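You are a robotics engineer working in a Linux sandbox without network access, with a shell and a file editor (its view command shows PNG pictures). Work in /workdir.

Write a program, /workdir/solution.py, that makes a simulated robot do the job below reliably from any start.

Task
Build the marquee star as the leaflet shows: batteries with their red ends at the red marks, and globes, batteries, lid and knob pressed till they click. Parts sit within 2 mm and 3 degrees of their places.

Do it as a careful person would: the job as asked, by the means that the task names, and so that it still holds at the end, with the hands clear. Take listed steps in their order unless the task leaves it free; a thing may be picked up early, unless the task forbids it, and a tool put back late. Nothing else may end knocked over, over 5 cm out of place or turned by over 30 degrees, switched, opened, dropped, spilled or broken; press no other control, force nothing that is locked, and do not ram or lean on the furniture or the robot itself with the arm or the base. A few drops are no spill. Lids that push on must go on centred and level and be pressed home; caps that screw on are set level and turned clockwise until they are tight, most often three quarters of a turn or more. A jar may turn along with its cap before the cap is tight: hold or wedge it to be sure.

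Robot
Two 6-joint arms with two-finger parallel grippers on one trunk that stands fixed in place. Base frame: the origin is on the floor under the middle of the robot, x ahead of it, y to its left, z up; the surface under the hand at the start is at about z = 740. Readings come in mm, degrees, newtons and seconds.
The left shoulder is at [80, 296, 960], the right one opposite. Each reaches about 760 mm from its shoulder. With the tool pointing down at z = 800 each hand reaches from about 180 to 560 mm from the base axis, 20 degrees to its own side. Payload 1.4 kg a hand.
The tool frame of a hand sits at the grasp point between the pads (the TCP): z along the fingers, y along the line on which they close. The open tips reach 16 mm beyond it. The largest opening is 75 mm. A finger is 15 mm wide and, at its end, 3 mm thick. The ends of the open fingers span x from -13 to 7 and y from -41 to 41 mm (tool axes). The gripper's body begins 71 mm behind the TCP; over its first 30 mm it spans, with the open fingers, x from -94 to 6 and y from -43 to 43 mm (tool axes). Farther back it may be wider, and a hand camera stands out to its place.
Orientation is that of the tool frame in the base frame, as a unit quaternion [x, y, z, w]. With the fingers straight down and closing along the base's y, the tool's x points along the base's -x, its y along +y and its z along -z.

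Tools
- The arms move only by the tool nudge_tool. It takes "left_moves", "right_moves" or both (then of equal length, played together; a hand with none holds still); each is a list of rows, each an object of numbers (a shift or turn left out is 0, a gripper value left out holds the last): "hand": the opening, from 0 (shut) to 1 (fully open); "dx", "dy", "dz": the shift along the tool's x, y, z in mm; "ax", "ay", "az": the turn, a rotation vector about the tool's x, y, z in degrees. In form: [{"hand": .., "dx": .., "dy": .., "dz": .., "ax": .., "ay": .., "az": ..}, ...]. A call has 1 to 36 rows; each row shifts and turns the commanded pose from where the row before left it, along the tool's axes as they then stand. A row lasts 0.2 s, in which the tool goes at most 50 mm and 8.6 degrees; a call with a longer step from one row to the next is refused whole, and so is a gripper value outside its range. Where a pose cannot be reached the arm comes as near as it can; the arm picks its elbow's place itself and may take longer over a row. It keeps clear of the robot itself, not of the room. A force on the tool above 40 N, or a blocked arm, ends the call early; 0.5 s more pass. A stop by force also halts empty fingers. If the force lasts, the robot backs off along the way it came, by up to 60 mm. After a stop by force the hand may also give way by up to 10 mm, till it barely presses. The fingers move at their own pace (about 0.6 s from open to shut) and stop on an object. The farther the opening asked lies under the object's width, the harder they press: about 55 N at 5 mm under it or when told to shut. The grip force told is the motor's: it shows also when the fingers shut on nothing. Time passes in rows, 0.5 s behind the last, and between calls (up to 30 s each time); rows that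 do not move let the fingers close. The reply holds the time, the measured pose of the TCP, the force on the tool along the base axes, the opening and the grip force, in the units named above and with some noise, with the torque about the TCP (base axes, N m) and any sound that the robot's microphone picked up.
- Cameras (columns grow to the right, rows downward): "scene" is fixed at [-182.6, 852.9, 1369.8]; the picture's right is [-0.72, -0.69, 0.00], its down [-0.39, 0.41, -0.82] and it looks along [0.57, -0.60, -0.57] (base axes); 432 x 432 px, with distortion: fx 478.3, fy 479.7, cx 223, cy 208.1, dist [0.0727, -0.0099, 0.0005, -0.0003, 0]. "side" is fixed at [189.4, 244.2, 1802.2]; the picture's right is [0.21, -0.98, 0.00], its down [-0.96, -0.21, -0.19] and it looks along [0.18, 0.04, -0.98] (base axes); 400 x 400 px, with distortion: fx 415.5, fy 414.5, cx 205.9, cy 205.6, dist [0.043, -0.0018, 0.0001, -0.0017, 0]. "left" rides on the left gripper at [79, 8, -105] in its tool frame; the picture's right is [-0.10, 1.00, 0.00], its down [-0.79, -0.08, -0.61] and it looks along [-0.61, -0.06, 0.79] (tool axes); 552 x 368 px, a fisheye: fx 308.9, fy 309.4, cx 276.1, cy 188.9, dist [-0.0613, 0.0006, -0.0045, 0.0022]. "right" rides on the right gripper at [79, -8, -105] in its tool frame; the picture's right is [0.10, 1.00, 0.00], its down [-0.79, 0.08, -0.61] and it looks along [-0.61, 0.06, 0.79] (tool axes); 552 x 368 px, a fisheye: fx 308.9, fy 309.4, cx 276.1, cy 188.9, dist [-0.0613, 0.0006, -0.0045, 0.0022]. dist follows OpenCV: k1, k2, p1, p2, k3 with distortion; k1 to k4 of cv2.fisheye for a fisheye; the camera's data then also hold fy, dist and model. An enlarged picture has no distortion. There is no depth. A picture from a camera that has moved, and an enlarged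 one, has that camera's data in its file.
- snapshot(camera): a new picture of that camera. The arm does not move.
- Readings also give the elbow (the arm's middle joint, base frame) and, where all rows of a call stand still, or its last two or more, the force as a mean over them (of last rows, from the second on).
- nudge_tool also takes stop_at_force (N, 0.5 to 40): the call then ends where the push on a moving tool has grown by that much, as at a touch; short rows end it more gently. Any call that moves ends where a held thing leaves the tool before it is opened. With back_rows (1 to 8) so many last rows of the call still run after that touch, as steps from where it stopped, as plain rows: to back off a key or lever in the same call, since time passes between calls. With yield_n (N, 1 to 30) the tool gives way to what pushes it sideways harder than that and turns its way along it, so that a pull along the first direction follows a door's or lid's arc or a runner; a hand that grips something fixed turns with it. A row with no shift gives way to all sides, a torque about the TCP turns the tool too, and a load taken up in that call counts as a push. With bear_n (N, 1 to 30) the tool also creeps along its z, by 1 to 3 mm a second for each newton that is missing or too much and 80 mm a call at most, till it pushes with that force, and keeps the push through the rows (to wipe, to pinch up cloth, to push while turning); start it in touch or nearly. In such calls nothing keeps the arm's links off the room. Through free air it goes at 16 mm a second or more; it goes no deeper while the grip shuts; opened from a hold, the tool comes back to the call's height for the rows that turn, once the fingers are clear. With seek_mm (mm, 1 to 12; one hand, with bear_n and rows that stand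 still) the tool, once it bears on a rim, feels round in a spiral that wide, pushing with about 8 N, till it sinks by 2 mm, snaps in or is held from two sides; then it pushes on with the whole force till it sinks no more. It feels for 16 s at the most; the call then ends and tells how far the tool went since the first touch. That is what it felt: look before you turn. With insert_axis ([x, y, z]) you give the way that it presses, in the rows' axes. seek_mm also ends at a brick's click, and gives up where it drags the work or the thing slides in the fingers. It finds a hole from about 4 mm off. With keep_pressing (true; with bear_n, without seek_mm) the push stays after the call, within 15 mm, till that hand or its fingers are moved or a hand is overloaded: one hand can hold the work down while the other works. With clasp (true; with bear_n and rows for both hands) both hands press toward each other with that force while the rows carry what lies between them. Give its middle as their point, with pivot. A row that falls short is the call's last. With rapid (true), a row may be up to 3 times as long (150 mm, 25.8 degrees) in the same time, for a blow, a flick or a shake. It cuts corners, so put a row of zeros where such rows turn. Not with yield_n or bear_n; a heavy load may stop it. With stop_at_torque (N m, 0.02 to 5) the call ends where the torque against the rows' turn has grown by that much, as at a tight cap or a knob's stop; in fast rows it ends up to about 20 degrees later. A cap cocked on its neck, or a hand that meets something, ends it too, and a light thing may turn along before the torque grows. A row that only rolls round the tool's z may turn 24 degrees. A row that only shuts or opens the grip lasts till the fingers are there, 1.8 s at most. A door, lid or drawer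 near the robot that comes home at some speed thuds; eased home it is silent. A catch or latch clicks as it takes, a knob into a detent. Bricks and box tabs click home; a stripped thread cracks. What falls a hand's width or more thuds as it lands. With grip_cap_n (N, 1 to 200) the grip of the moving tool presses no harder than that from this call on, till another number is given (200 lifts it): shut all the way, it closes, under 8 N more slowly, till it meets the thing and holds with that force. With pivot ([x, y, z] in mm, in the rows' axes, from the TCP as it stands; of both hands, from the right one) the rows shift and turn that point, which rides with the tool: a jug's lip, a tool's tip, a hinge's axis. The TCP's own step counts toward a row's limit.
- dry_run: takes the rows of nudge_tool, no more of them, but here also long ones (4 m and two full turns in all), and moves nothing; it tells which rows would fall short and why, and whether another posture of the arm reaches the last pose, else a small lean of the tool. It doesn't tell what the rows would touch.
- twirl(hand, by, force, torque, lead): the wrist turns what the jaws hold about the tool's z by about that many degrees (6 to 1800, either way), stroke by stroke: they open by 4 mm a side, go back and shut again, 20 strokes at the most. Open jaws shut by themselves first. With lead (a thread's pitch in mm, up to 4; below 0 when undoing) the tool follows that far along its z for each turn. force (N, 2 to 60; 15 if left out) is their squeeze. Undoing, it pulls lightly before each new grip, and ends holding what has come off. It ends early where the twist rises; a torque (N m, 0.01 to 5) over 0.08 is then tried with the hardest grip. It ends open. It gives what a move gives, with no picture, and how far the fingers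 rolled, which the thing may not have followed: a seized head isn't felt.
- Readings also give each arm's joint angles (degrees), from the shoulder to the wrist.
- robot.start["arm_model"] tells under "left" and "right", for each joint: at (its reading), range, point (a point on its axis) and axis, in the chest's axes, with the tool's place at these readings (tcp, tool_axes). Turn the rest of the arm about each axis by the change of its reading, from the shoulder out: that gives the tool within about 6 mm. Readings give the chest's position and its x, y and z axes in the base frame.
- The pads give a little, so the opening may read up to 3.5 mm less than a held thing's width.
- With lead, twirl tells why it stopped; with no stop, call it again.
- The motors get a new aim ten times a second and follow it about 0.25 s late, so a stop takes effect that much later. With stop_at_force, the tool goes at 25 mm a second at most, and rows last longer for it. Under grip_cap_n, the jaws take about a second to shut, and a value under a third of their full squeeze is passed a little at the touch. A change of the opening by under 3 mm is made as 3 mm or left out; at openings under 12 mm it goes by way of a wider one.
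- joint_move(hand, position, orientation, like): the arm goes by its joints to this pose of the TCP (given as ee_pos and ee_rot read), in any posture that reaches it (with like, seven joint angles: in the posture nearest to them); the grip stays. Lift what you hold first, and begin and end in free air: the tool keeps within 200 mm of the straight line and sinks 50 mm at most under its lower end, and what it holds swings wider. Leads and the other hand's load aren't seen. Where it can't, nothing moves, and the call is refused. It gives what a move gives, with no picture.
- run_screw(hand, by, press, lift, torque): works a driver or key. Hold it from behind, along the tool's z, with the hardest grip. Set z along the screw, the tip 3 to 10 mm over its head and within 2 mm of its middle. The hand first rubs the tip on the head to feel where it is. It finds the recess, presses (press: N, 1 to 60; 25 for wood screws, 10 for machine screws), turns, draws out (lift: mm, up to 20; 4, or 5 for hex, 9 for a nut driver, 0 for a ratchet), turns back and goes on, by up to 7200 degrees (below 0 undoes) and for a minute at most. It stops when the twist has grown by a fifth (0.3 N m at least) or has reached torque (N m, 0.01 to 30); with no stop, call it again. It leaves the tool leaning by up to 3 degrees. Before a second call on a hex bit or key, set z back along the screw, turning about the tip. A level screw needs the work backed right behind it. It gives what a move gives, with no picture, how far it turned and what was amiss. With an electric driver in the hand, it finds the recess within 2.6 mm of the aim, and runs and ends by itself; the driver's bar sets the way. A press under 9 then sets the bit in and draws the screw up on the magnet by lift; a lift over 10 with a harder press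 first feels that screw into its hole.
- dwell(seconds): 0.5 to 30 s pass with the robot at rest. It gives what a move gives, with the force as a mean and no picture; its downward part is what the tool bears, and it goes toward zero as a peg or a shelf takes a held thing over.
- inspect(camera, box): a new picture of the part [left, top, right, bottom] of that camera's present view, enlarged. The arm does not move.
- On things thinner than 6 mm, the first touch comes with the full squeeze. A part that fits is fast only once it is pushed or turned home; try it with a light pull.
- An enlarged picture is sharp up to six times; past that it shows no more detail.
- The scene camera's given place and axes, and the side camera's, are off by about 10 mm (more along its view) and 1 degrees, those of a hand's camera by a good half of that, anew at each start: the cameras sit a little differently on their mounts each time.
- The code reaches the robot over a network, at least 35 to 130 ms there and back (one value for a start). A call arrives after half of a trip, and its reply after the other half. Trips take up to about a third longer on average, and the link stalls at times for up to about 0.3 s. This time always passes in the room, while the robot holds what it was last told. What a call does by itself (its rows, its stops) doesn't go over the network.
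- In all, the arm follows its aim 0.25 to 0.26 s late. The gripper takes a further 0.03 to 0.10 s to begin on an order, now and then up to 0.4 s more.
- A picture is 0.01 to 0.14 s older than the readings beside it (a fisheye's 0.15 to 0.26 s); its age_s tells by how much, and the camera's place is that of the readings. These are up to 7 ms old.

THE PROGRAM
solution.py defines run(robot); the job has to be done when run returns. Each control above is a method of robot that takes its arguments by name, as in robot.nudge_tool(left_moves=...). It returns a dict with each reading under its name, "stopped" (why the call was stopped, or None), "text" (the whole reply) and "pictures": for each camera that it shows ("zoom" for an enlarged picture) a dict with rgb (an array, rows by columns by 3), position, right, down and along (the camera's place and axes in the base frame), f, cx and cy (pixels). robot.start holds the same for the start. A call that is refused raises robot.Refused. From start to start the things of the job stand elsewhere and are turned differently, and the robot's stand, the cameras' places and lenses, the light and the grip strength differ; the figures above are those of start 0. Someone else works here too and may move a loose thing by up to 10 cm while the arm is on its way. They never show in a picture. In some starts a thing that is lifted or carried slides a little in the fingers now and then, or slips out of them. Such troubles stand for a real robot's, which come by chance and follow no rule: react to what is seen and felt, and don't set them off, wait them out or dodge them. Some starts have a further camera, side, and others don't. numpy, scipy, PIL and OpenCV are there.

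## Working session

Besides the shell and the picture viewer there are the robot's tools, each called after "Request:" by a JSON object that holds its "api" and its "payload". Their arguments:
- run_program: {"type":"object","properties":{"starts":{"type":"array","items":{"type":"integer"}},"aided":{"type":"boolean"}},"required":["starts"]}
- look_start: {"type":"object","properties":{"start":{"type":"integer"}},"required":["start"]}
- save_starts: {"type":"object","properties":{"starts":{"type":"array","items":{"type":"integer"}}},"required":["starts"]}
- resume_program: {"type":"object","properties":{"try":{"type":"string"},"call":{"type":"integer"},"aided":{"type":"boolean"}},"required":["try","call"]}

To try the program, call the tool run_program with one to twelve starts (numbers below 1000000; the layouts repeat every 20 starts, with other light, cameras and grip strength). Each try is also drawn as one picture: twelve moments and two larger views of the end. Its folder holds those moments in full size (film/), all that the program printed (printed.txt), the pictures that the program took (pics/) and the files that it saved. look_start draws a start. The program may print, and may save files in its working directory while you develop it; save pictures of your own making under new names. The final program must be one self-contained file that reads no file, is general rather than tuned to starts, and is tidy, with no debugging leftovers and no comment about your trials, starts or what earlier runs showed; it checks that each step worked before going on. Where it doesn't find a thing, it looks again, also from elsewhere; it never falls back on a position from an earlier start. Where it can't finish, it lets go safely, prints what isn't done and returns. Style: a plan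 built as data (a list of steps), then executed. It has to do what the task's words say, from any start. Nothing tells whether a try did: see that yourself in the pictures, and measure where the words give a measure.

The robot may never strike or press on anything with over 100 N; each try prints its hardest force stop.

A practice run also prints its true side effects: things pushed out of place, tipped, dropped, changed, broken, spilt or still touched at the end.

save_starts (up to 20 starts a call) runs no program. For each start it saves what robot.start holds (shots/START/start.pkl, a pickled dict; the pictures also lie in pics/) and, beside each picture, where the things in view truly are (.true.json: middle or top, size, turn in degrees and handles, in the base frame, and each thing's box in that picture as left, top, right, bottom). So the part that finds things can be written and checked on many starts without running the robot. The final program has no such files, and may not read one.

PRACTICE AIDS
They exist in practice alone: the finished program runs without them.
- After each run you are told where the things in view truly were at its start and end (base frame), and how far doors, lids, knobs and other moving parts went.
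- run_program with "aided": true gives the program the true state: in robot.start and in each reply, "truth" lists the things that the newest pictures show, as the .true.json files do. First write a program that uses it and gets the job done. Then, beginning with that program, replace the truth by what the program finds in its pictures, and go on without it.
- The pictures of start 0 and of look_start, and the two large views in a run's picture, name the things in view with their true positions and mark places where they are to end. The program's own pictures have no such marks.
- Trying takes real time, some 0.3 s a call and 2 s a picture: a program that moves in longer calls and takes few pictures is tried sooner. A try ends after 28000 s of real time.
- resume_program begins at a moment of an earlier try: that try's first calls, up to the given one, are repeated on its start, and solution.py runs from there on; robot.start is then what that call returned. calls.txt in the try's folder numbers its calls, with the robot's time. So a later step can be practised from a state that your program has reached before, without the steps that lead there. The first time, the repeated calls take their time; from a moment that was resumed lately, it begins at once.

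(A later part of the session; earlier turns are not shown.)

```bash
cd /workdir && cat dev/m1*.py dev/m2*.py dev/m3*.py
```

```text
import functools
import itertools
from dataclasses import dataclass

import cv2
import numpy as np
from scipy.optimize import least_squares
from scipy.spatial import ConvexHull
from scipy.spatial.transform import Rotation

# ----------------------------------------------------------------------------
# Poses (4 x 4 matrices, mm) and turns (degrees)
# ----------------------------------------------------------------------------

UP = np.array([0.0, 0.0, 1.0])
DOWN = np.diag([-1.0, 1.0, -1.0])


def turn(vector):
    return cv2.Rodrigues(np.radians(np.array(vector, float)))[0]


def turn_vector(R):
    return np.degrees(Rotation.from_matrix(R).as_rotvec())


def rx(angle):
    return turn([angle, 0, 0])


def ry(angle):
    return turn([0, angle, 0])


def rz(angle):
    return turn([0, 0, angle])


def pose(position=(0, 0, 0), R=np.eye(3)):
    T = np.eye(4)
    T[:3, :3], T[:3, 3] = R, position
    return T


def inv(T):
    return pose(-T[:3, :3].T @ T[:3, 3], T[:3, :3].T)


def apply(T, points):
    return np.asarray(points, float) @ T[:3, :3].T + T[:3, 3]


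def shifted(T, shift):
    return pose(T[:3, 3] + shift, T[:3, :3])


def twist(x):
    """The pose that shifts by x[:3] and turns by x[3:]."""
    return pose(x[:3], turn(x[3:6]))


def untwist(T):
    return np.r_[T[:3, 3], turn_vector(T[:3, :3])]


def norm(v):
    return float(np.linalg.norm(v))


def unit(v):
    return np.asarray(v, float) / (norm(v) + 1e-12)


def angle_between(a, b):
    return float(np.degrees(np.arccos(np.clip(unit(a) @ unit(b), -1, 1))))


def turn_between(A, B):
    return norm(turn_vector(A[:3, :3].T @ B[:3, :3]))


def swing(a, b):
    """The shortest turn that takes direction a to direction b."""
    return turn(unit(np.cross(a, b)) * angle_between(a, b))


def heading(v):
    return float(np.degrees(np.arctan2(v[1], v[0])))


def wrap(angle, period=360.0):
    return (angle + period / 2) % period - period / 2


def polar(radius, angle):
    return radius * np.array([np.cos(np.radians(angle)), np.sin(np.radians(angle))])


# ----------------------------------------------------------------------------
# Convex solids, of which all things are modelled
# ----------------------------------------------------------------------------

PAINTS = {
    'black': (14, 13, 12), 'board': (150, 138, 121), 'table': (160, 141, 105), 'felt': (66, 62, 57),
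    'wood': (165, 122, 65), 'gold': (140, 92, 18), 'teal': (28, 112, 88), 'pink': (170, 72, 84),
    'red': (150, 20, 14), 'white': (196, 181, 162), 'lamp': (180, 160, 105), 'steel': (70, 65, 55),
    'hand': (15, 14, 13),
}


class Solid:
    """The convex hull of some points. Only a traced solid's outline is sought in pictures."""

    def __init__(self, points, paint, traced=True):
        self.points, self.paint, self.traced = np.array(points, float), paint, traced
        self.planes = np.unique(ConvexHull(self.points).equations.round(6), axis=0)
        self.middle = (self.points.min(0) + self.points.max(0)) / 2
        self.radius = np.linalg.norm(self.points - self.middle, axis=1).max()

    def corners(self, eye):
        return self.points

    def depths(self, eyes, rays):
        """How far along each unit ray the solid begins; inf where it is missed."""
        slope = rays @ self.planes[:, :3].T
        t = -(eyes @ self.planes[:, :3].T + self.planes[:, 3]) / np.where(np.abs(slope) < 1e-9, 1e-9, slope)
        enter = np.where(slope <= -1e-9, t, -np.inf).max(-1)
        leave = np.where(slope > -1e-9, t, np.inf).min(-1)
        return np.where((enter < leave) & (enter > 0), enter, np.inf)


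class Ball:
    def __init__(self, radius, paint):
        self.middle, self.radius, self.paint, self.traced = np.zeros(3), radius, paint, True
        self.points = radius * np.array([p for p in itertools.product((-1, 0, 1), repeat=3) if any(p)], float)
        self.points *= radius / np.linalg.norm(self.points, axis=1, keepdims=True)

    def corners(self, eye):
        share = self.radius / norm(eye)
        rim = np.c_[polar(self.radius * np.sqrt(max(1 - share ** 2, 0)), np.arange(0, 360, 3.0)).T,
                    np.full(120, self.radius * share)]
        return rim @ swing(UP, eye + 1e-6).T

    def depths(self, eyes, rays):
        along = -(rays * eyes).sum(-1)
        square = along ** 2 - (eyes * eyes).sum(-1) + self.radius ** 2
        return np.where((square > 0) & (along > 0), along - np.sqrt(np.abs(square)), np.inf)


def prism(outline, bottom, top, paint, traced=True):
    return Solid([(x, y, z) for x, y in outline for z in (bottom, top)], paint, traced)


def block(xs, ys, zs, paint, traced=True):
    return Solid(list(itertools.product(xs, ys, zs)), paint, traced)


def lathe(profile, paint, place=np.eye(4), traced=True):
    """A round solid about z from (radius, height) pairs."""
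    rings = [(*polar(r, a), z) for r, z in profile for a in np.arange(0, 360, 9.0)]
    return Solid(apply(place, rings), paint, traced)


def star(tip, notch, bottom, top, paint):
    return [prism([(0, 0), polar(notch, a - 36), polar(tip, a), polar(notch, a + 36)], bottom, top, paint)
            for a in STAR_POINTS]


STAR_POINTS = (90, 162, 18, 234, 306)


# ----------------------------------------------------------------------------
# Pictures: the outlines of the models are fitted to the edges in them
# ----------------------------------------------------------------------------

class View:
    """A picture with its lens. Points are given in the camera's frame (right, down, along)."""

    def __init__(self, picture):
        self.image = np.asarray(picture['rgb'], np.float32)
        self.size = np.array(self.image.shape[1::-1])
        self.focal = np.array([picture['f'], picture.get('fy', picture['f'])])
        self.centre = np.array([picture['cx'], picture['cy']])
        self.fisheye = picture.get('model') == 'fisheye'
        self.bend = picture.get('dist', np.zeros(4))

    def stretch(self, angle):
        return angle * (1 + sum(k * angle ** (2 * i + 2) for i, k in enumerate(self.bend[:4])))

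    def project(self, points):
        points = np.asarray(points, float)
        if self.fisheye:
            off = np.hypot(points[..., :1], points[..., 1:2]) + 1e-9
            flat = points[..., :2] / off * self.stretch(np.minimum(np.arctan2(off, points[..., 2:]), 1.3))
        else:
            flat = points[..., :2] / np.maximum(points[..., 2:], 1e-3)
        return flat * self.focal + self.centre

    def rays(self, pixels):
        flat = (np.asarray(pixels, float) - self.centre) / self.focal
        off = np.hypot(flat[..., :1], flat[..., 1:]) + 1e-9
        table = np.linspace(0, 1.3, 300)
        angle = np.interp(off, self.stretch(table), table) if self.fisheye else np.arctan(off)
        return np.concatenate([flat / off * np.sin(angle), np.cos(angle)], -1)

    def holds(self, pixels, margin=0.0):
        inside = ((pixels >= margin) & (pixels <= self.size - 1 - margin)).all(-1)
        return inside & (np.linalg.norm((pixels - self.centre) / self.focal, axis=-1) < 0.93 if self.fisheye else True)

    def colours(self, pixels):
        grid = pixels.astype(np.float32)
        return cv2.remap(self.image, grid[..., 0], grid[..., 1], cv2.INTER_LINEAR, borderMode=cv2.BORDER_REPLICATE)


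def cast(bodies, rays):
    """For each ray, the number of the first solid met among all bodies' solids, or -1."""
    nearest, first, number = np.full(len(rays), np.inf), np.full(len(rays), -1), 0
    for solids, place in bodies:
        eye, local = inv(place)[:3, 3], rays @ place[:3, :3]
        to = np.array([solid.middle for solid in solids]) - eye
        reached = (to @ local.T) ** 2 >= ((to * to).sum(1) - [solid.radius ** 2 for solid in solids])[:, None]
        for i in np.flatnonzero(reached.any(1)):
            near = np.flatnonzero(reached[i])
            depth = solids[i].depths(eye, local[near])
            closer = depth < nearest[near]
            nearest[near[closer]], first[near[closer]] = depth[closer], number + i
        number += len(solids)
    return first


def trace(view, solid, place, spacing):
    """Points along a solid's outline (its own frame), their pixels and the outward normals there."""
    corners = solid.corners(inv(place)[:3, 3])
    seen = apply(place, corners)
    if seen[:, 2].min() < 3:
        return np.zeros((0, 3)), np.zeros((0, 2)), np.zeros((0, 2))
    flat = seen[:, :2] / seen[:, 2:] * view.focal[0]
    ring = cv2.convexHull(flat.astype(np.float32), returnPoints=False)[:, 0]
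    after = np.roll(ring, -1)
    lengths = np.linalg.norm(flat[after] - flat[ring], axis=1) + 1e-9
    ends = np.cumsum(lengths)
    count = int(np.clip(ends[-1] / spacing, 8, 600))
    at = (np.arange(count) + 0.5) * ends[-1] / count
    side = np.searchsorted(ends, at)
    a, b = ring[side], after[side]
    share = 1 - (ends[side] - at) / lengths[side]
    share = share * seen[a, 2] / (share * seen[a, 2] + (1 - share) * seen[b, 2])
    points = corners[a] + share[:, None] * (corners[b] - corners[a])
    pixels = view.project(apply(place, points))
    tangent = view.project(apply(place, points + 1e-3 * (corners[b] - corners[a]))) - pixels
    normals = np.c_[tangent[:, 1], -tangent[:, 0]] / (np.linalg.norm(tangent, axis=1)[:, None] + 1e-15)
    keep = view.holds(pixels, 3)
    return points[keep], pixels[keep], normals[keep]


def tone(colours):
    return np.log(np.asarray(colours, np.float32) + 12)


def likeness(steps, expected):
    """How well steps of tone (last axis: the colours) match the expected one, from 0 to 1.

    The more two paints differ in hue, the less it counts which of them is lit more brightly.
    """
    light = expected.mean(-1, keepdims=True)
    hue = np.linalg.norm(expected - light, axis=-1, keepdims=True)
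    dimming = 1 - np.clip(np.abs(light) / (2.5 * hue + 1e-6), 0.2, 1)
    steps, expected = steps - dimming * steps.mean(-1, keepdims=True), expected - dimming * light
    size = np.linalg.norm(expected, axis=-1)
    agree = np.maximum((steps * expected).sum(-1), 0) / size
    strength = agree / size * (agree / (np.linalg.norm(steps, axis=-1) + 1e-6)) ** 3
    return strength / (strength + 0.35)


class Outline:
    """The visible edges of a model, each with the step of tone that is expected across it."""

    def __init__(self, view, solids, place, others=(), backdrop='table', spacing=4.0):
        traced = [(i, *trace(view, s, place, spacing)) for i, s in enumerate(solids) if s.traced]
        owner = np.concatenate([np.full(len(t[1]), t[0]) for t in traced])
        points, pixels, normals = (np.concatenate([t[k] for t in traced]) for k in (1, 2, 3))
        bodies = [(solids, place), *others]
        paints = np.array([s.paint for body, _ in bodies for s in body] + [backdrop])
        probes = pixels + np.array([-2.2, -0.3, 0.3, 2.2])[:, None, None] * normals
        deep, inner, outer, far = cast(bodies, view.rays(probes.reshape(-1, 2))).reshape(4, -1)
        tones = tone([PAINTS[p] for p in paints])
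        steps = tones[inner] - tones[outer]
        keep = ((inner == owner) & (paints[deep] == paints[inner]) & (paints[far] == paints[outer])
                & (np.linalg.norm(steps, axis=1) > 0.12))
        self.view, self.owner, self.steps = view, owner[keep], steps[keep]
        self.points, self.pixels, self.normals = points[keep], pixels[keep], normals[keep]

    def __len__(self):
        return len(self.points)

    def profiles(self, reach):
        """Colours across each edge, and how well each offset looks like the expected step."""
        offsets = np.arange(-reach - 4, reach + 5.0)
        across = self.pixels[:, None] + offsets[:, None] * self.normals[:, None]
        along = (self.normals[:, ::-1] * [1, -1])[:, None]
        colours = sum(self.view.colours(across + k * along) for k in (-1.5, 0, 1.5)) / 3
        t = tone(colours)
        steps = (t[:, 1:-7] + t[:, 2:-6] + t[:, 3:-5] - t[:, 5:-3] - t[:, 6:-2] - t[:, 7:-1]) / 3
        return colours, likeness(steps, self.steps[:, None]) * self.view.holds(across[:, 4:-4], 1)

    def find(self, reach):
        """The offset of the best edge along each normal, to a fraction of a pixel, and its quality."""
        colours, score = self.profiles(reach)
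        offsets, rows = np.arange(-reach, reach + 1.0), np.arange(len(self))
        peaks = (score >= np.roll(score, 1, 1)) & (score >= np.roll(score, -1, 1))
        best = np.argmax(score * peaks * np.exp(-0.5 * (offsets / (0.8 * reach)) ** 2), axis=1)
        near = colours[rows[:, None], best[:, None] + np.arange(1, 8)] ** EDGE_GAMMA
        rise = np.einsum('nlc,nc->nl', np.diff(near, axis=1), near[:, -2] - near[:, 1])
        rise = np.maximum(rise - 0.15 * rise.max(1, keepdims=True), 1e-9)
        return offsets[best] + rise @ np.arange(-2.5, 3) / rise.sum(1), score[rows, best]

    def best_shift(self, reach):
        """The shift of the whole outline, within reach pixels, that meets the most edges."""
        pace = max(1, reach // 24)
        score = self.profiles(int(1.5 * reach) + 1)[1]
        score = cv2.dilate(score.astype(np.float32), np.ones((1, 2 * max(pace, reach // 12) + 1)))
        grid = np.arange(-reach, reach + 1, pace)
        shifts = np.stack(np.meshgrid(grid, grid), -1).reshape(-1, 2)
        columns = np.rint(self.normals @ shifts.T).astype(int) + score.shape[1] // 2
        total = np.take_along_axis(score, columns, 1).mean(0) * (1 - 0.1 * (shifts ** 2).sum(1) / reach ** 2)
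        return shifts[np.argmax(total)]


EDGE_GAMMA = 1.0


class Fit:
    """A model's pose, found in a picture from a guess that may be off by reach (mm).

    spread says how far it may shift (mm) and turn (degrees) along the given axes. share is the part of the
    expected edges that the picture bears out, length how much edge there was to see (mm).
    """

    def __init__(self, view, camera, solids, guess, spread, others=(), reach=4.0, axes=np.eye(3)):
        self.place, self.share, self.length, self.support = guess, 0.0, 0.0, -np.inf
        back = inv(camera)
        others = [(body, back @ place) for body, place in others]
        outline = Outline(view, solids, back @ guess, others)
        if len(outline) < 10:
            return
        self.frame = pose(apply(guess, outline.points.mean(0)), axes)
        before, after = back @ self.frame, inv(self.frame) @ guess
        middle = before[:3, 3]
        across = view.project(middle + swing(UP, middle).T[:2]) - view.project(middle)
        scale = np.sqrt(abs(np.linalg.det(across)))
        prior, x = np.diag(1 / np.array(spread, float) ** 2), np.zeros(6)
        reach = int(np.clip(reach * scale, 3, 160))
        if reach > 8:
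            aim = view.rays(view.project(middle) + outline.best_shift(reach)) * norm(middle)
            x[:3] = before[:3, :3].T @ (aim - middle)
            reach = max(6, reach // 2)
        for reach in (reach, max(4, reach // 2), max(4, reach // 4), 3):
            outline = Outline(view, solids, before @ twist(x) @ after, others)
            if len(outline) < 10:
                return
            offsets, quality = outline.find(reach)
            targets = outline.pixels + offsets[:, None] * outline.normals
            worth = np.clip((quality - 0.15) / 0.4, 0, 1) * min(1.0, 60 / len(outline))

            def misses(x):
                pixels = view.project(apply(before @ twist(x) @ after, outline.points))
                return ((pixels - targets) * outline.normals).sum(1)

            slopes = np.array([(misses(x + e) - misses(x - e)) / 0.02 for e in 0.01 * np.eye(6)]).T
            for width in reach * np.array([0.6, 0.4, 0.3, 0.25]):
                miss = misses(x)
                weight = worth / (1 + (miss / width) ** 2) ** 2 / (0.3 + 0.08 * reach) ** 2
                stiffness = slopes.T @ (weight[:, None] * slopes) + prior
                x = x - np.linalg.solve(stiffness, slopes.T @ (weight * miss) + prior @ x)
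        self.place, self.outline, self.targets = self.frame @ twist(x) @ after, outline, targets
        self.good = (np.abs(misses(x)) < max(1.3, 0.25 * scale)) & (quality > 0.2)
        self.share, self.length = float(self.good.mean()), 4.0 * len(outline) / scale
        self.support = (2 * self.share - 1) * self.length
        self.covariance, self.shot = np.linalg.inv(stiffness), (view, camera)


def scan(view, camera, solids, period, floor, backdrop, hidden, count):
    """Likely poses of a model that lies level anywhere in the picture, by laying its plan over a plan view."""
    size = max(norm(s.middle[:2]) + s.radius for s in solids)
    cell = float(np.clip(size / 30, 1.3, 4.0))
    above = View({'rgb': np.zeros((1000, 1000, 3)), 'f': 1e4, 'cx': 500, 'cy': 500})
    plan = Outline(above, solids, pose([0, 0, 5e3], rx(180)), backdrop=backdrop, spacing=max(4, size / 4))
    low = plan.points[:, 2] < plan.points[:, 2].min() + 25
    points, normals, steps = plan.points[low], plan.normals[low] * [1, -1], plan.steps[low]
    height = floor + points[:, 2].mean()

    corner = np.maximum(camera[:2, 3] - 520, WORKTOP[0])
    shape = ((np.minimum(camera[:2, 3] + 520, WORKTOP[1]) - corner) / cell).astype(int)
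    ground = np.concatenate([corner + cell * np.moveaxis(np.indices(shape), 0, -1), np.full((*shape, 1), height)], -1)
    pixels = view.project(apply(inv(camera), ground))
    clear = view.holds(pixels, 2)
    clear[clear] = ~hidden[tuple(pixels[clear].astype(int).T[::-1])]
    if not clear.any():
        return []
    window = tuple(slice(i.min(), i.max() + 1) for i in np.nonzero(clear))
    ground, pixels, clear = ground[window], pixels[window], cv2.erode(clear[window].astype(np.uint8), np.ones((5, 5)))
    tones = cv2.GaussianBlur(tone(view.colours(pixels)), (0, 0), 1.2)
    slopes = [cv2.Sobel(tones, -1, *order, scale=0.45) for order in ((0, 1), (1, 0))]
    pad = int(size / cell) + 2
    expected, sort = np.unique(steps.round(3), axis=0, return_inverse=True)

    @functools.cache
    def field(kind, eighth):
        dx, dy = polar(1, 22.5 * eighth).astype(np.float32)
        return np.pad(likeness(-dx * slopes[0] - dy * slopes[1], expected[kind]) * clear, pad)

    yaws = np.linspace(0, period, int(np.ceil(period / max(4, 170 * cell / size))), endpoint=False) if period else [0]
    scores = np.zeros((len(yaws), *clear.shape), np.float32)
    for score, yaw in zip(scores, yaws):
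        R = rz(yaw)[:2, :2]
        for (i, j), normal, kind in zip(np.rint(points[:, :2] @ R.T / cell).astype(int) + pad, normals @ R.T, sort):
            score += field(kind, round(heading(normal) / 22.5) % 16)[i:i + len(clear), j:j + clear.shape[1]]
    best = scores.max(0) / len(points)
    peaks = np.argwhere((best >= cv2.dilate(best, np.ones((9, 9)))) & (best > 0.12))
    peaks = sorted(peaks, key=lambda p: -best[tuple(p)])[:count]
    return [(best[i, j], pose([*ground[i, j, :2], floor], rz(yaws[scores[:, i, j].argmax()]))) for i, j in peaks]
```

```bash
cd /workdir && cat dev/m4*.py dev/m5*.py dev/m6*.py
```

```text
# ----------------------------------------------------------------------------
# The things of the job and the hand (mm)
# ----------------------------------------------------------------------------

TABLE = 740.0
WORKTOP = np.array([[-60.0, -700.0], [850.0, 850.0]])
FELT = 6.0
SOCKETS = [polar(54, a) for a in STAR_POINTS]
SLOTS = [(-14, y) for y in (-109, -127, -145)]
SHAFT = (45.9, -126.8)
CRADLES = [(-60, y) for y in (-99, -55, -11)]


def backboard():
    """x across the star, y toward its top point; the battery box lies below the star, its red marks toward +x."""
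    solids = star(108.3, 57.4, 2.7, 3, 'board') + star(99.7, 52.9, 3, 9.4, 'board')
    solids += [prism([(-56, -70), (64, -70), (64, -155), (62.5, -158.4), (59, -159.8), (-51, -159.8), (-54.5, -158.4),
                      (-56, -155)], 2.7, 3, 'board'),
               block((-50, 50), (-71, -40), (2.7, 3), 'board')]
    for at in SOCKETS:
        solids += [lathe([(5.8, 9.4), (5.8, 17.8), (4.7, 19.8)], 'black', pose([*at, 0])),
                   lathe([(2.26, 19), (2.26, 22.2)], 'lamp', pose([*at, 0]))]
    xs, ys = np.array([-48.9, 20.9]), np.array([-155.2, -98.5])
    solids.append(block(xs, ys, (3, 5.6), 'black'))
    for end, inward in enumerate((1, -1)):
        solids += [block((xs[end], xs[end] + 8.9 * inward), ys, (3, 14), 'black'),
                   block(xs, (ys[end], ys[end] + 2.9 * inward), (3, 14), 'black'),
                   block(xs, (-127 + 8 * inward, -127 + 10 * inward), (3, 12), 'black', False)]
    for _, y in SLOTS:
        solids.append(block((-6.1, 6.2), (y - 5.2, y + 5.2), (5, 5.7), 'red'))
        solids += [block((x - dx, x + dx), (y - dy, y + dy), (5, 5.75), 'white')
                   for x, dx, dy in ((0, 3.1, 0.6), (0, 0.6, 3.1), (-30.4, 3, 0.6))]
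    return solids + [lathe([(7.9, 3), (7.9, 9.2)], 'black', pose([*SHAFT, 0])),
                     lathe([(3, 9), (3, 20), (2, 22)], 'black', pose([*SHAFT, 0]), False)]


def tray():
    edges = [block(xs, ys, (0, 12), 'wood') for k in (-1, 1)
             for xs, ys in (((124 * k, 130 * k), (-140, 140)), ((-130, 130), (134 * k, 140 * k)))]
    return [block((-124, 124), (-134, 134), (0, FELT), 'felt', False)] + edges


def holders():
    """The pegs for the globes and the cradles for the batteries, in their tray's frame."""
    pegs = [lathe([(4.5, FELT), (4.5, 11)], 'felt', pose([x, y, 0]))
            for x, y in ((-70, 95), (0, 95), (70, 95), (-35, 40), (35, 40))]
    return pegs + [block((x + dx - 3, x + dx + 3), (y + 7.5 * k, y + 11.5 * k), (FELT, 18), 'wood')
                   for x, y in CRADLES for dx in (-14, 14) for k in (-1, 1)]


def liner():
    holes = [lathe([(7.6, 2), (7.6, 2.55)], 'black', pose([*at, 0]), False) for at in SOCKETS]
    return star(99.4, 52.6, 0, 2.5, 'gold') + holes + [lathe([(10, 2.5), (10, 17.5), (8.8, 19)], 'pink')]


def rim():
    return [prism([polar(107.8, a), polar(57.3, a + k), polar(53.8, a + k), polar(101.3, a)], 0, 26, 'teal')
            for a in STAR_POINTS for k in (-36, 36)]


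def globe(paint):
    return [Ball(12, paint), lathe([(8.7, -6), (8.7, -17.2)], paint)]


def battery():
    along = pose(R=ry(90))
    return [lathe([(7.1, -25), (7.1, 9.8)], 'white', along), lathe([(7.1, 9.8), (7.1, 23.5)], 'red', along),
            lathe([(2.6, 23.5), (2.6, 25)], 'steel', along, False)]


def lid():
    return [block((-35, 35), (-28.5, 28.5), (0, 8.3), 'black'), block((-13, 13), (-3, 3), (8, 18), 'black')]


def knob():
    return [lathe([(9, 0), (9, 14.7), (7.7, 16)], 'pink')]


def leaflet():
    return [Solid([(x, y, z) for x in (-210, 210) for y, z in ((0, 0), (3, 0), (134, 265), (137, 265))], 'white')]


def shirt():
    return [block((-92, 92), (-112, 112), (0, 42), 'teal')]


# The hand in the tool's frame, as sections: z, the ends in x and the ends in y (a finger's from its pad).
FINGER = [(16.1, -7.1, 6.5, -0.15, 2.3), (-5, -25.5, 6.5, 0.3, 6.2), (-30, -53, 6.5, 0, 16), (-44, -94, 6.5, 0, 25),
          (-65, -94, 6.5, 0, 25)]
PALM = [(-52, -94, 8, -45, 45), (-100, -94, 8, -45, 45)]
WRIST = [(-100, -88, 0, -44, 44), (-270, -88, 0, -44, 44)]
CAMERA = [(-96, 82, 92, -24, 24), (-117, 60, 109, -24, 24), (-140, 0, 92, -24, 24)]


def tapered(sections, side=1, traced=False):
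    rings = [[(x, side * y, z) for x in (x0, x1) for y in (y0, y1)] for z, x0, x1, y0, y1 in sections]
    return [Solid(a + b, 'hand', traced and a is rings[0]) for a, b in zip(rings, rings[1:])]


def lattice(sections, spacing, side=1):
    """Points on the skin of a tapered body."""
    points = []
    for a, b in itertools.pairwise(np.array(sections, float)):
        for z, x0, x1, y0, y1 in np.linspace(a, b, int(np.abs(b - a).max() / spacing) + 2):
            xs, ys = (np.linspace(u, v, int((v - u) / (2 * spacing)) + 2) for u, v in ((x0, x1), (y0, y1)))
            points += [(x, side * y, z) for x in xs for y in ys if x in (x0, x1) or y in (y0, y1)]
    return np.unique(points, axis=0)


FINGERS = {side: tapered(FINGER, side, True) for side in (-1, 1)}
FINGER_POINTS = {side: np.r_[lattice(FINGER[:2], 4, side), lattice(FINGER[1:4], 10, side)] for side in (-1, 1)}
BODY = tapered(PALM)
BODY_POINTS = np.r_[lattice(PALM, 25), lattice(WRIST, 45), lattice(CAMERA, 20)]


def hand_bodies(tool, width):
    return [(FINGERS[side], tool @ pose([0, side * width / 2, 0])) for side in (-1, 1)] + [(BODY, tool)]


def hand_points(width):
    return np.concatenate([FINGER_POINTS[side] + [0, side * width / 2, 0] for side in (-1, 1)] + [BODY_POINTS])


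# ----------------------------------------------------------------------------
# Kinematics, for one set of joint angles or for many at once
# ----------------------------------------------------------------------------

SIDES = {'left': -1, 'right': 1}
SHOULDERS = {name: np.array([60.0, -300.0 * side, 960.0]) for name, side in SIDES.items()}
JOINT_LIMITS = np.array([[-120, -30, 24, -86, 15, -114], [120, 115, 165, 86, 165, 114]], float)
SHOULDER_OFFSET, UPPER_ARM, WRIST_LINK = 20.0, 264.0, 74.0
FOREARM, FOREARM_BEND = np.hypot(245, 60), np.arctan2(60, 245)
WRIST_TO_TOOL = np.array([44.0, 0.0, 166.3])


def tool_at(name, joints):
    side, q = SIDES[name], np.radians(joints).T
    yaw, forearm, pitch = side * q[0], q[1] + q[2] - FOREARM_BEND, q[1] + q[2] + q[3] - np.pi
    out = SHOULDER_OFFSET + UPPER_ARM * np.sin(q[1]) + FOREARM * np.sin(forearm) - WRIST_LINK * np.sin(pitch)
    up = UPPER_ARM * np.cos(q[1]) + FOREARM * np.cos(forearm) - WRIST_LINK * np.cos(pitch)
    wrist = Rotation.from_euler('YXZ', np.stack([pitch, side * (np.pi / 2 - q[4]), -side * q[5]], -1))
    T = np.zeros((*np.shape(yaw), 4, 4))
    T[..., :3, :3] = (Rotation.from_rotvec(np.multiply.outer(yaw, UP)) * wrist).as_matrix() @ DOWN
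    T[..., :3, 3] = SHOULDERS[name] + np.stack([out * np.cos(yaw), out * np.sin(yaw), up], -1)
    T[..., :3, 3] += T[..., :3, :3] @ WRIST_TO_TOOL
    T[..., 3, 3] = 1
    return T


def joints_for(name, T):
    """Beyond its reach the arm comes out stretched, which lies outside the joint limits."""
    side, R = SIDES[name], T[..., :3, :3]
    x, y, z = (T[..., :3, 3] - R @ WRIST_TO_TOOL - SHOULDERS[name]).T
    yaw = np.arctan2(y, x)
    M = Rotation.from_rotvec(np.multiply.outer(-yaw, UP)).as_matrix() @ R @ DOWN
    pitch, roll = np.arctan2(M[..., 0, 2], M[..., 2, 2]), -np.arcsin(np.clip(M[..., 1, 2], -1, 1))
    spin = np.arctan2(M[..., 1, 0], M[..., 1, 1])
    out, up = np.hypot(x, y) - SHOULDER_OFFSET + WRIST_LINK * np.sin(pitch), z + WRIST_LINK * np.cos(pitch)
    elbow = np.arccos(np.clip((out ** 2 + up ** 2 - UPPER_ARM ** 2 - FOREARM ** 2) / (2 * UPPER_ARM * FOREARM), -1, 1))
    second = np.arctan2(out, up) - np.arctan2(FOREARM * np.sin(elbow), UPPER_ARM + FOREARM * np.cos(elbow))
    third = elbow + FOREARM_BEND
    return np.degrees(np.stack([side * yaw, second, third, pitch + np.pi - second - third,
                                np.pi / 2 - side * roll, -side * spin], -1))


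def jacobian(name, joints):
    """The shift of the TCP (mm) for a degree of each joint."""
    return (tool_at(name, joints + 0.01 * np.eye(6))[:, :3, 3] - tool_at(name, joints)[:3, 3]).T / 0.01


def raised(T, height):
    T = T.copy()
    T[..., 2, 3] += height
    return T


# ----------------------------------------------------------------------------
# What is known of the things, and how the hand can get at them
# ----------------------------------------------------------------------------

HOVER = 40.0
SLACK = 9.0         # how much wider than a part the fingers open


def grasps(width, spots, depths, leans=range(-36, 37, 6)):
    """Tool poses in a part's frame: each spot (a pose) lies between the pads, a depth beyond the TCP."""
    return [(width, spot @ pose(R=ry(lean) @ DOWN) @ pose([0, 0, -depth]))
            for spot in spots for depth in depths for lean in leans]


def spun(at, angles):
    return np.array([pose(at, rz(angle)) for angle in angles])


def wall_spots():
    notch = polar(55.5, 54)
    walls = [unit(polar(104.5, 54 + k) - notch) for k in (-36, 36)]
    return [spot for wall in walls for along in (20, 28)
            for spot in spun([*(notch + along * wall), 20], heading(wall) + np.array([0, 180]))]


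class Kind:
    """period is the turn about z after which it looks the same, 0 for round things; rest the height of its origin
    over what it lies on; entry the height over its seat at which it begins to go in."""

    def __init__(self, name, solids, period=360, rest=0.0, entry=0.0, holds=()):
        self.name, self.solids, self.period, self.rest, self.entry = name, solids, period, rest, entry
        self.widths, self.grasps = (np.array([hold[k] for hold in holds]) for k in (0, 1))
        self.twins = spun((0, 0, 0), np.arange(0, 360, period or 10))
        self.points = np.concatenate([solid.points for solid in solids])
        self.radius = np.linalg.norm(self.points[:, :2], axis=1).max()
        self.small = self.radius < 60


BOARD = Kind('backboard', backboard())
TRAY = Kind('tray', tray(), 180)
HOLDERS = Kind('holders', holders())
LEAFLET = Kind('leaflet', leaflet())
SHIRT = Kind('shirt', shirt(), 180)
FAR_HALF = Kind('far half', [Solid([(x, y, z) for x, z in ((470, 0), (850, 0), (600, 270), (850, 270))
                                    for y in (-300, 650)], 'white')])
LINER = Kind('liner', liner(), 72, entry=13, holds=grasps(20, spun((0, 0, 12), range(0, 72, 12)), [11]))
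RIM = Kind('rim', rim(), 72, entry=9.5, holds=grasps(3.6, wall_spots(), [10]))
GLOBES = PINK_GLOBE, WHITE_GLOBE = [
    Kind(f'{paint} globe', globe(paint), 0, 12, 10, grasps(24, [np.eye(4)], [9, 12], range(-120, 121, 5)))
    for paint in ('pink', 'white')]
BATTERY = Kind('battery', battery(), 360, 7.1, 8.5,
               grasps(50, spun((0, 0, 0), (90, 270)), [12]) + grasps(14.2, spun((0, 0, 0), (0, 180)), [12.5]))
LID = Kind('lid', lid(), 180, entry=6,
           holds=grasps(6, spun((0, 0, 15), [0]), [12, 14]) + grasps(26, spun((0, 0, 15), [90]), [12, 14]))
KNOB = Kind('knob', knob(), 0, entry=13, holds=grasps(18, spun((0, 0, 10), [0]), [10, 13]))
SUPPORTS = (BOARD, TRAY)


class Thing:
    def __init__(self, kind, place):
        self.kind, self.place, self.seat = kind, place, None

    @property
    def position(self):
        return self.place[:3, 3]

    @property
    def body(self):
        return self.kind.solids, self.place


def cells(points):
    """Indices into the height map, which has a cell for each square millimetre."""
    index = np.clip(np.rint(points[..., :2] - WORKTOP[0]), 0, WORKTOP[1] - WORKTOP[0] - 1).astype(np.int32)
    return index[..., 0], index[..., 1]


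@functools.lru_cache(64)
def relief(kind, place_bytes):
    """The heights of a thing's solids, each with the window of the height map that it covers."""
    place, patches = np.frombuffer(place_bytes).reshape(4, 4), []
    for solid in kind.solids:
        window = tuple(slice(max(i.min() - 1, 0), i.max() + 1) for i in cells(apply(place, solid.points)))
        x, y = np.mgrid[window]
        eyes = apply(inv(place), np.stack([x + WORKTOP[0, 0], y + WORKTOP[0, 1], np.full(x.shape, 2e3)], -1))
        patches.append((window, 2e3 - solid.depths(eyes, -place[2, :3])))
    return patches


def disc(radius):
    return (np.hypot(*np.mgrid[-radius:radius + 1, -radius:radius + 1]) <= radius + 0.3).astype(np.uint8)


class Ground:
    """The height of whatever stands on the table."""

    def __init__(self, things):
        self.heights = {0: np.full((WORKTOP[1] - WORKTOP[0]).astype(int), TABLE, np.float32)}
        for thing in things:
            for window, heights in relief(thing.kind, thing.place.tobytes()):
                self.heights[0][window] = np.maximum(self.heights[0][window], heights)

    def under(self, points, margin=0):
        if margin not in self.heights:
            self.heights[margin] = cv2.dilate(self.heights[0], disc(margin))
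        return self.heights[margin][cells(points)]

    def gaps(self, tools, points, margins):
        """For each margin and tool pose, how high the tool's points pass over what lies within that margin."""
        placed = points @ tools[:, :3, :3].transpose(0, 2, 1) + tools[:, None, :3, 3]
        return [(placed[..., 2] - self.under(placed, margin)).min(1) for margin in margins]


def body_gap(tools, points):
    """How far the tool's points stay from the robot's own stand and shoulders."""
    x, y, z = np.moveaxis(points @ tools[:, :3, :3].transpose(0, 2, 1) + tools[:, None, :3, 3], -1, 0)
    return np.minimum(np.maximum(x - 161, z - 860), np.hypot(x - 60, np.abs(y) - 300) - 44).min(1)


def strain(arm, tools, width, ground):
    """How awkward each tool pose is; inf where the arm can't take it or the hand would hit something."""
    flat, points = tools.reshape(-1, 4, 4), hand_points(width)
    costs, tilt = np.full(len(flat), np.inf), np.degrees(np.arccos(np.clip(-flat[:, 2, 2], -1, 1)))
    left = np.flatnonzero((tilt < 52) & (np.abs(flat[:, 2, 1]) < 0.2))
    if len(left):
        joints = joints_for(arm.name, flat[left])
        room = np.minimum(arm.room(joints), arm.room(joints_for(arm.name, raised(flat[left], HOVER + 12))))
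        left, joints, room = (a[room.min(1) > 0] for a in (left, joints, room))
    if len(left):
        tight, loose = ground.gaps(flat[left], points, (1, 5))
        wide, = ground.gaps(flat[left], points[points[:, 2] < -25], (8,))
        own = np.minimum(body_gap(tool_at(arm.name, joints - arm.bias), points[::3]), body_gap(flat[left], points[::3]) + 7)
        cost = ((tilt[left] / 35) ** 2 + 8 * np.abs(flat[left, 2, 1]) + 2 * (np.maximum(1 - room / 20, 0) ** 2).sum(1)
                + 0.25 * np.clip(4 - loose, 0, 10) + 0.15 * np.clip(8 - wide, 0, 15) + 0.15 * np.maximum(15 - own, 0))
        costs[left] = np.where((tight > 1) & (own > 0), cost, np.inf)
    return costs.reshape(tools.shape[:-2])


def free_spots(things, kind, ground):
    """Level places with room for a part, on a tray or on the table between the trays and the backboard."""
    supports = [apply(t.place, t.kind.points)[:, :2] for t in things if t.kind in SUPPORTS]
    sides = ConvexHull(np.concatenate(supports)).equations
    grid = np.mgrid[150:650:6, -350:350:6].reshape(2, -1).T
    grid = grid[(grid @ sides[:, :2].T + sides[:, 2]).max(1) < -kind.radius]
    floor, room = ground.under(grid), np.zeros(len(grid))
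    for level in (TABLE, TABLE + FELT):
        flat = (np.abs(ground.heights[0] - level) < 1).astype(np.uint8)
        room = np.maximum(room, cv2.distanceTransform(flat, cv2.DIST_L2, 5)[cells(grid)])
    spots = []
    for i in np.argsort(-room):
        if room[i] > kind.radius + 7 and all(norm(grid[i] - spot[:2]) > 45 for spot in spots):
            spots.append(np.array([*grid[i], floor[i]]))
    return spots


def resting_places(kind, spots):
    if kind in GLOBES:
        attitudes = [pose([0, 0, 17.2])] + [pose([0, 0, 12], rz(yaw) @ ry(90)) for yaw in range(0, 360, 45)]
    else:
        attitudes = spun((0, 0, kind.rest), np.arange(0, kind.period or 1, 30))
    return [pose(spot) @ attitude for spot in spots for attitude in attitudes]


@dataclass
class Leg:
    """One carry: the arm takes the part at one tool pose and lets it go at another, for good if it is the last."""
    arm: object
    width: float
    grasp: np.ndarray
    take: np.ndarray
    put: np.ndarray
    last: bool
    cost: float


def first_leg(arms, things, part, seat):
    """The first leg of the easiest way to bring a part to its seat, by way of places where it is set down."""
    kind, ground = part.kind, Ground([t for t in things if t is not part])

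    def holds(place, above=0.0):
        tools = place @ kind.twins[:, None] @ kind.grasps
        costs = np.zeros((len(arms), *tools.shape[:2]))
        for (a, arm), width in itertools.product(enumerate(arms), set(kind.widths)):
            alike = kind.widths == width
            costs[a][:, alike] = strain(arm, raised(tools[:, alike], above), width + SLACK, ground)
        return costs.min(1), tools[costs.argmin(1), np.arange(len(kind.grasps))]

    def set_downs(place, costs, tools):
        """A globe that is let go leaning a little rocks upright by itself."""
        if kind not in GLOBES or place[2, 2] < 0.9:
            return costs, tools
        depths, ways = np.linalg.norm(kind.grasps[:, :3, 3], axis=1), kind.grasps[:, :3, 2]
        lean = np.degrees(np.arccos(np.clip(ways @ ways.T, -1, 1)))
        extra = np.where((lean < 21) & (np.abs(depths - depths[:, None]) < 0.1), (lean / 14) ** 2, np.inf)
        total = costs[:, None] + extra
        return total.min(2), np.take_along_axis(tools, total.argmin(2)[..., None, None], 1)

    (start, takes), (end, puts) = holds(part.place), holds(seat, 7.0 * (kind is BATTERY))
    total, last = start + 1.5 * end, True
    if total.min() > 4 and np.isfinite(start).any() and kind.small:
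        places = resting_places(kind, free_spots(things, kind, ground))
        again = [holds(place) for place in places]
        down = [set_downs(place, *hold) for place, hold in zip(places, again)]
        taking, putting = (np.array([costs.ravel() for costs, _ in table]) for table in (again, down))
        remaining = 3 + (taking + 1.5 * end.ravel()).min(1) if places else []
        onward = [3 + (costs + putting + remaining[:, None]).min() for costs in taking]
        for place, (costs, tools), rest in zip(places, down, np.minimum(remaining, onward)):
            by_way = start + costs + rest + 0.003 * norm(place[:3, 3] - part.position)
            if by_way.min() < total.min():
                total, puts, last = by_way, tools, False
    a, g = np.unravel_index(total.argmin(), total.shape)
    return Leg(arms[a], kind.widths[g], kind.grasps[g], takes[a, g], puts[a, g], last, total[a, g])
```

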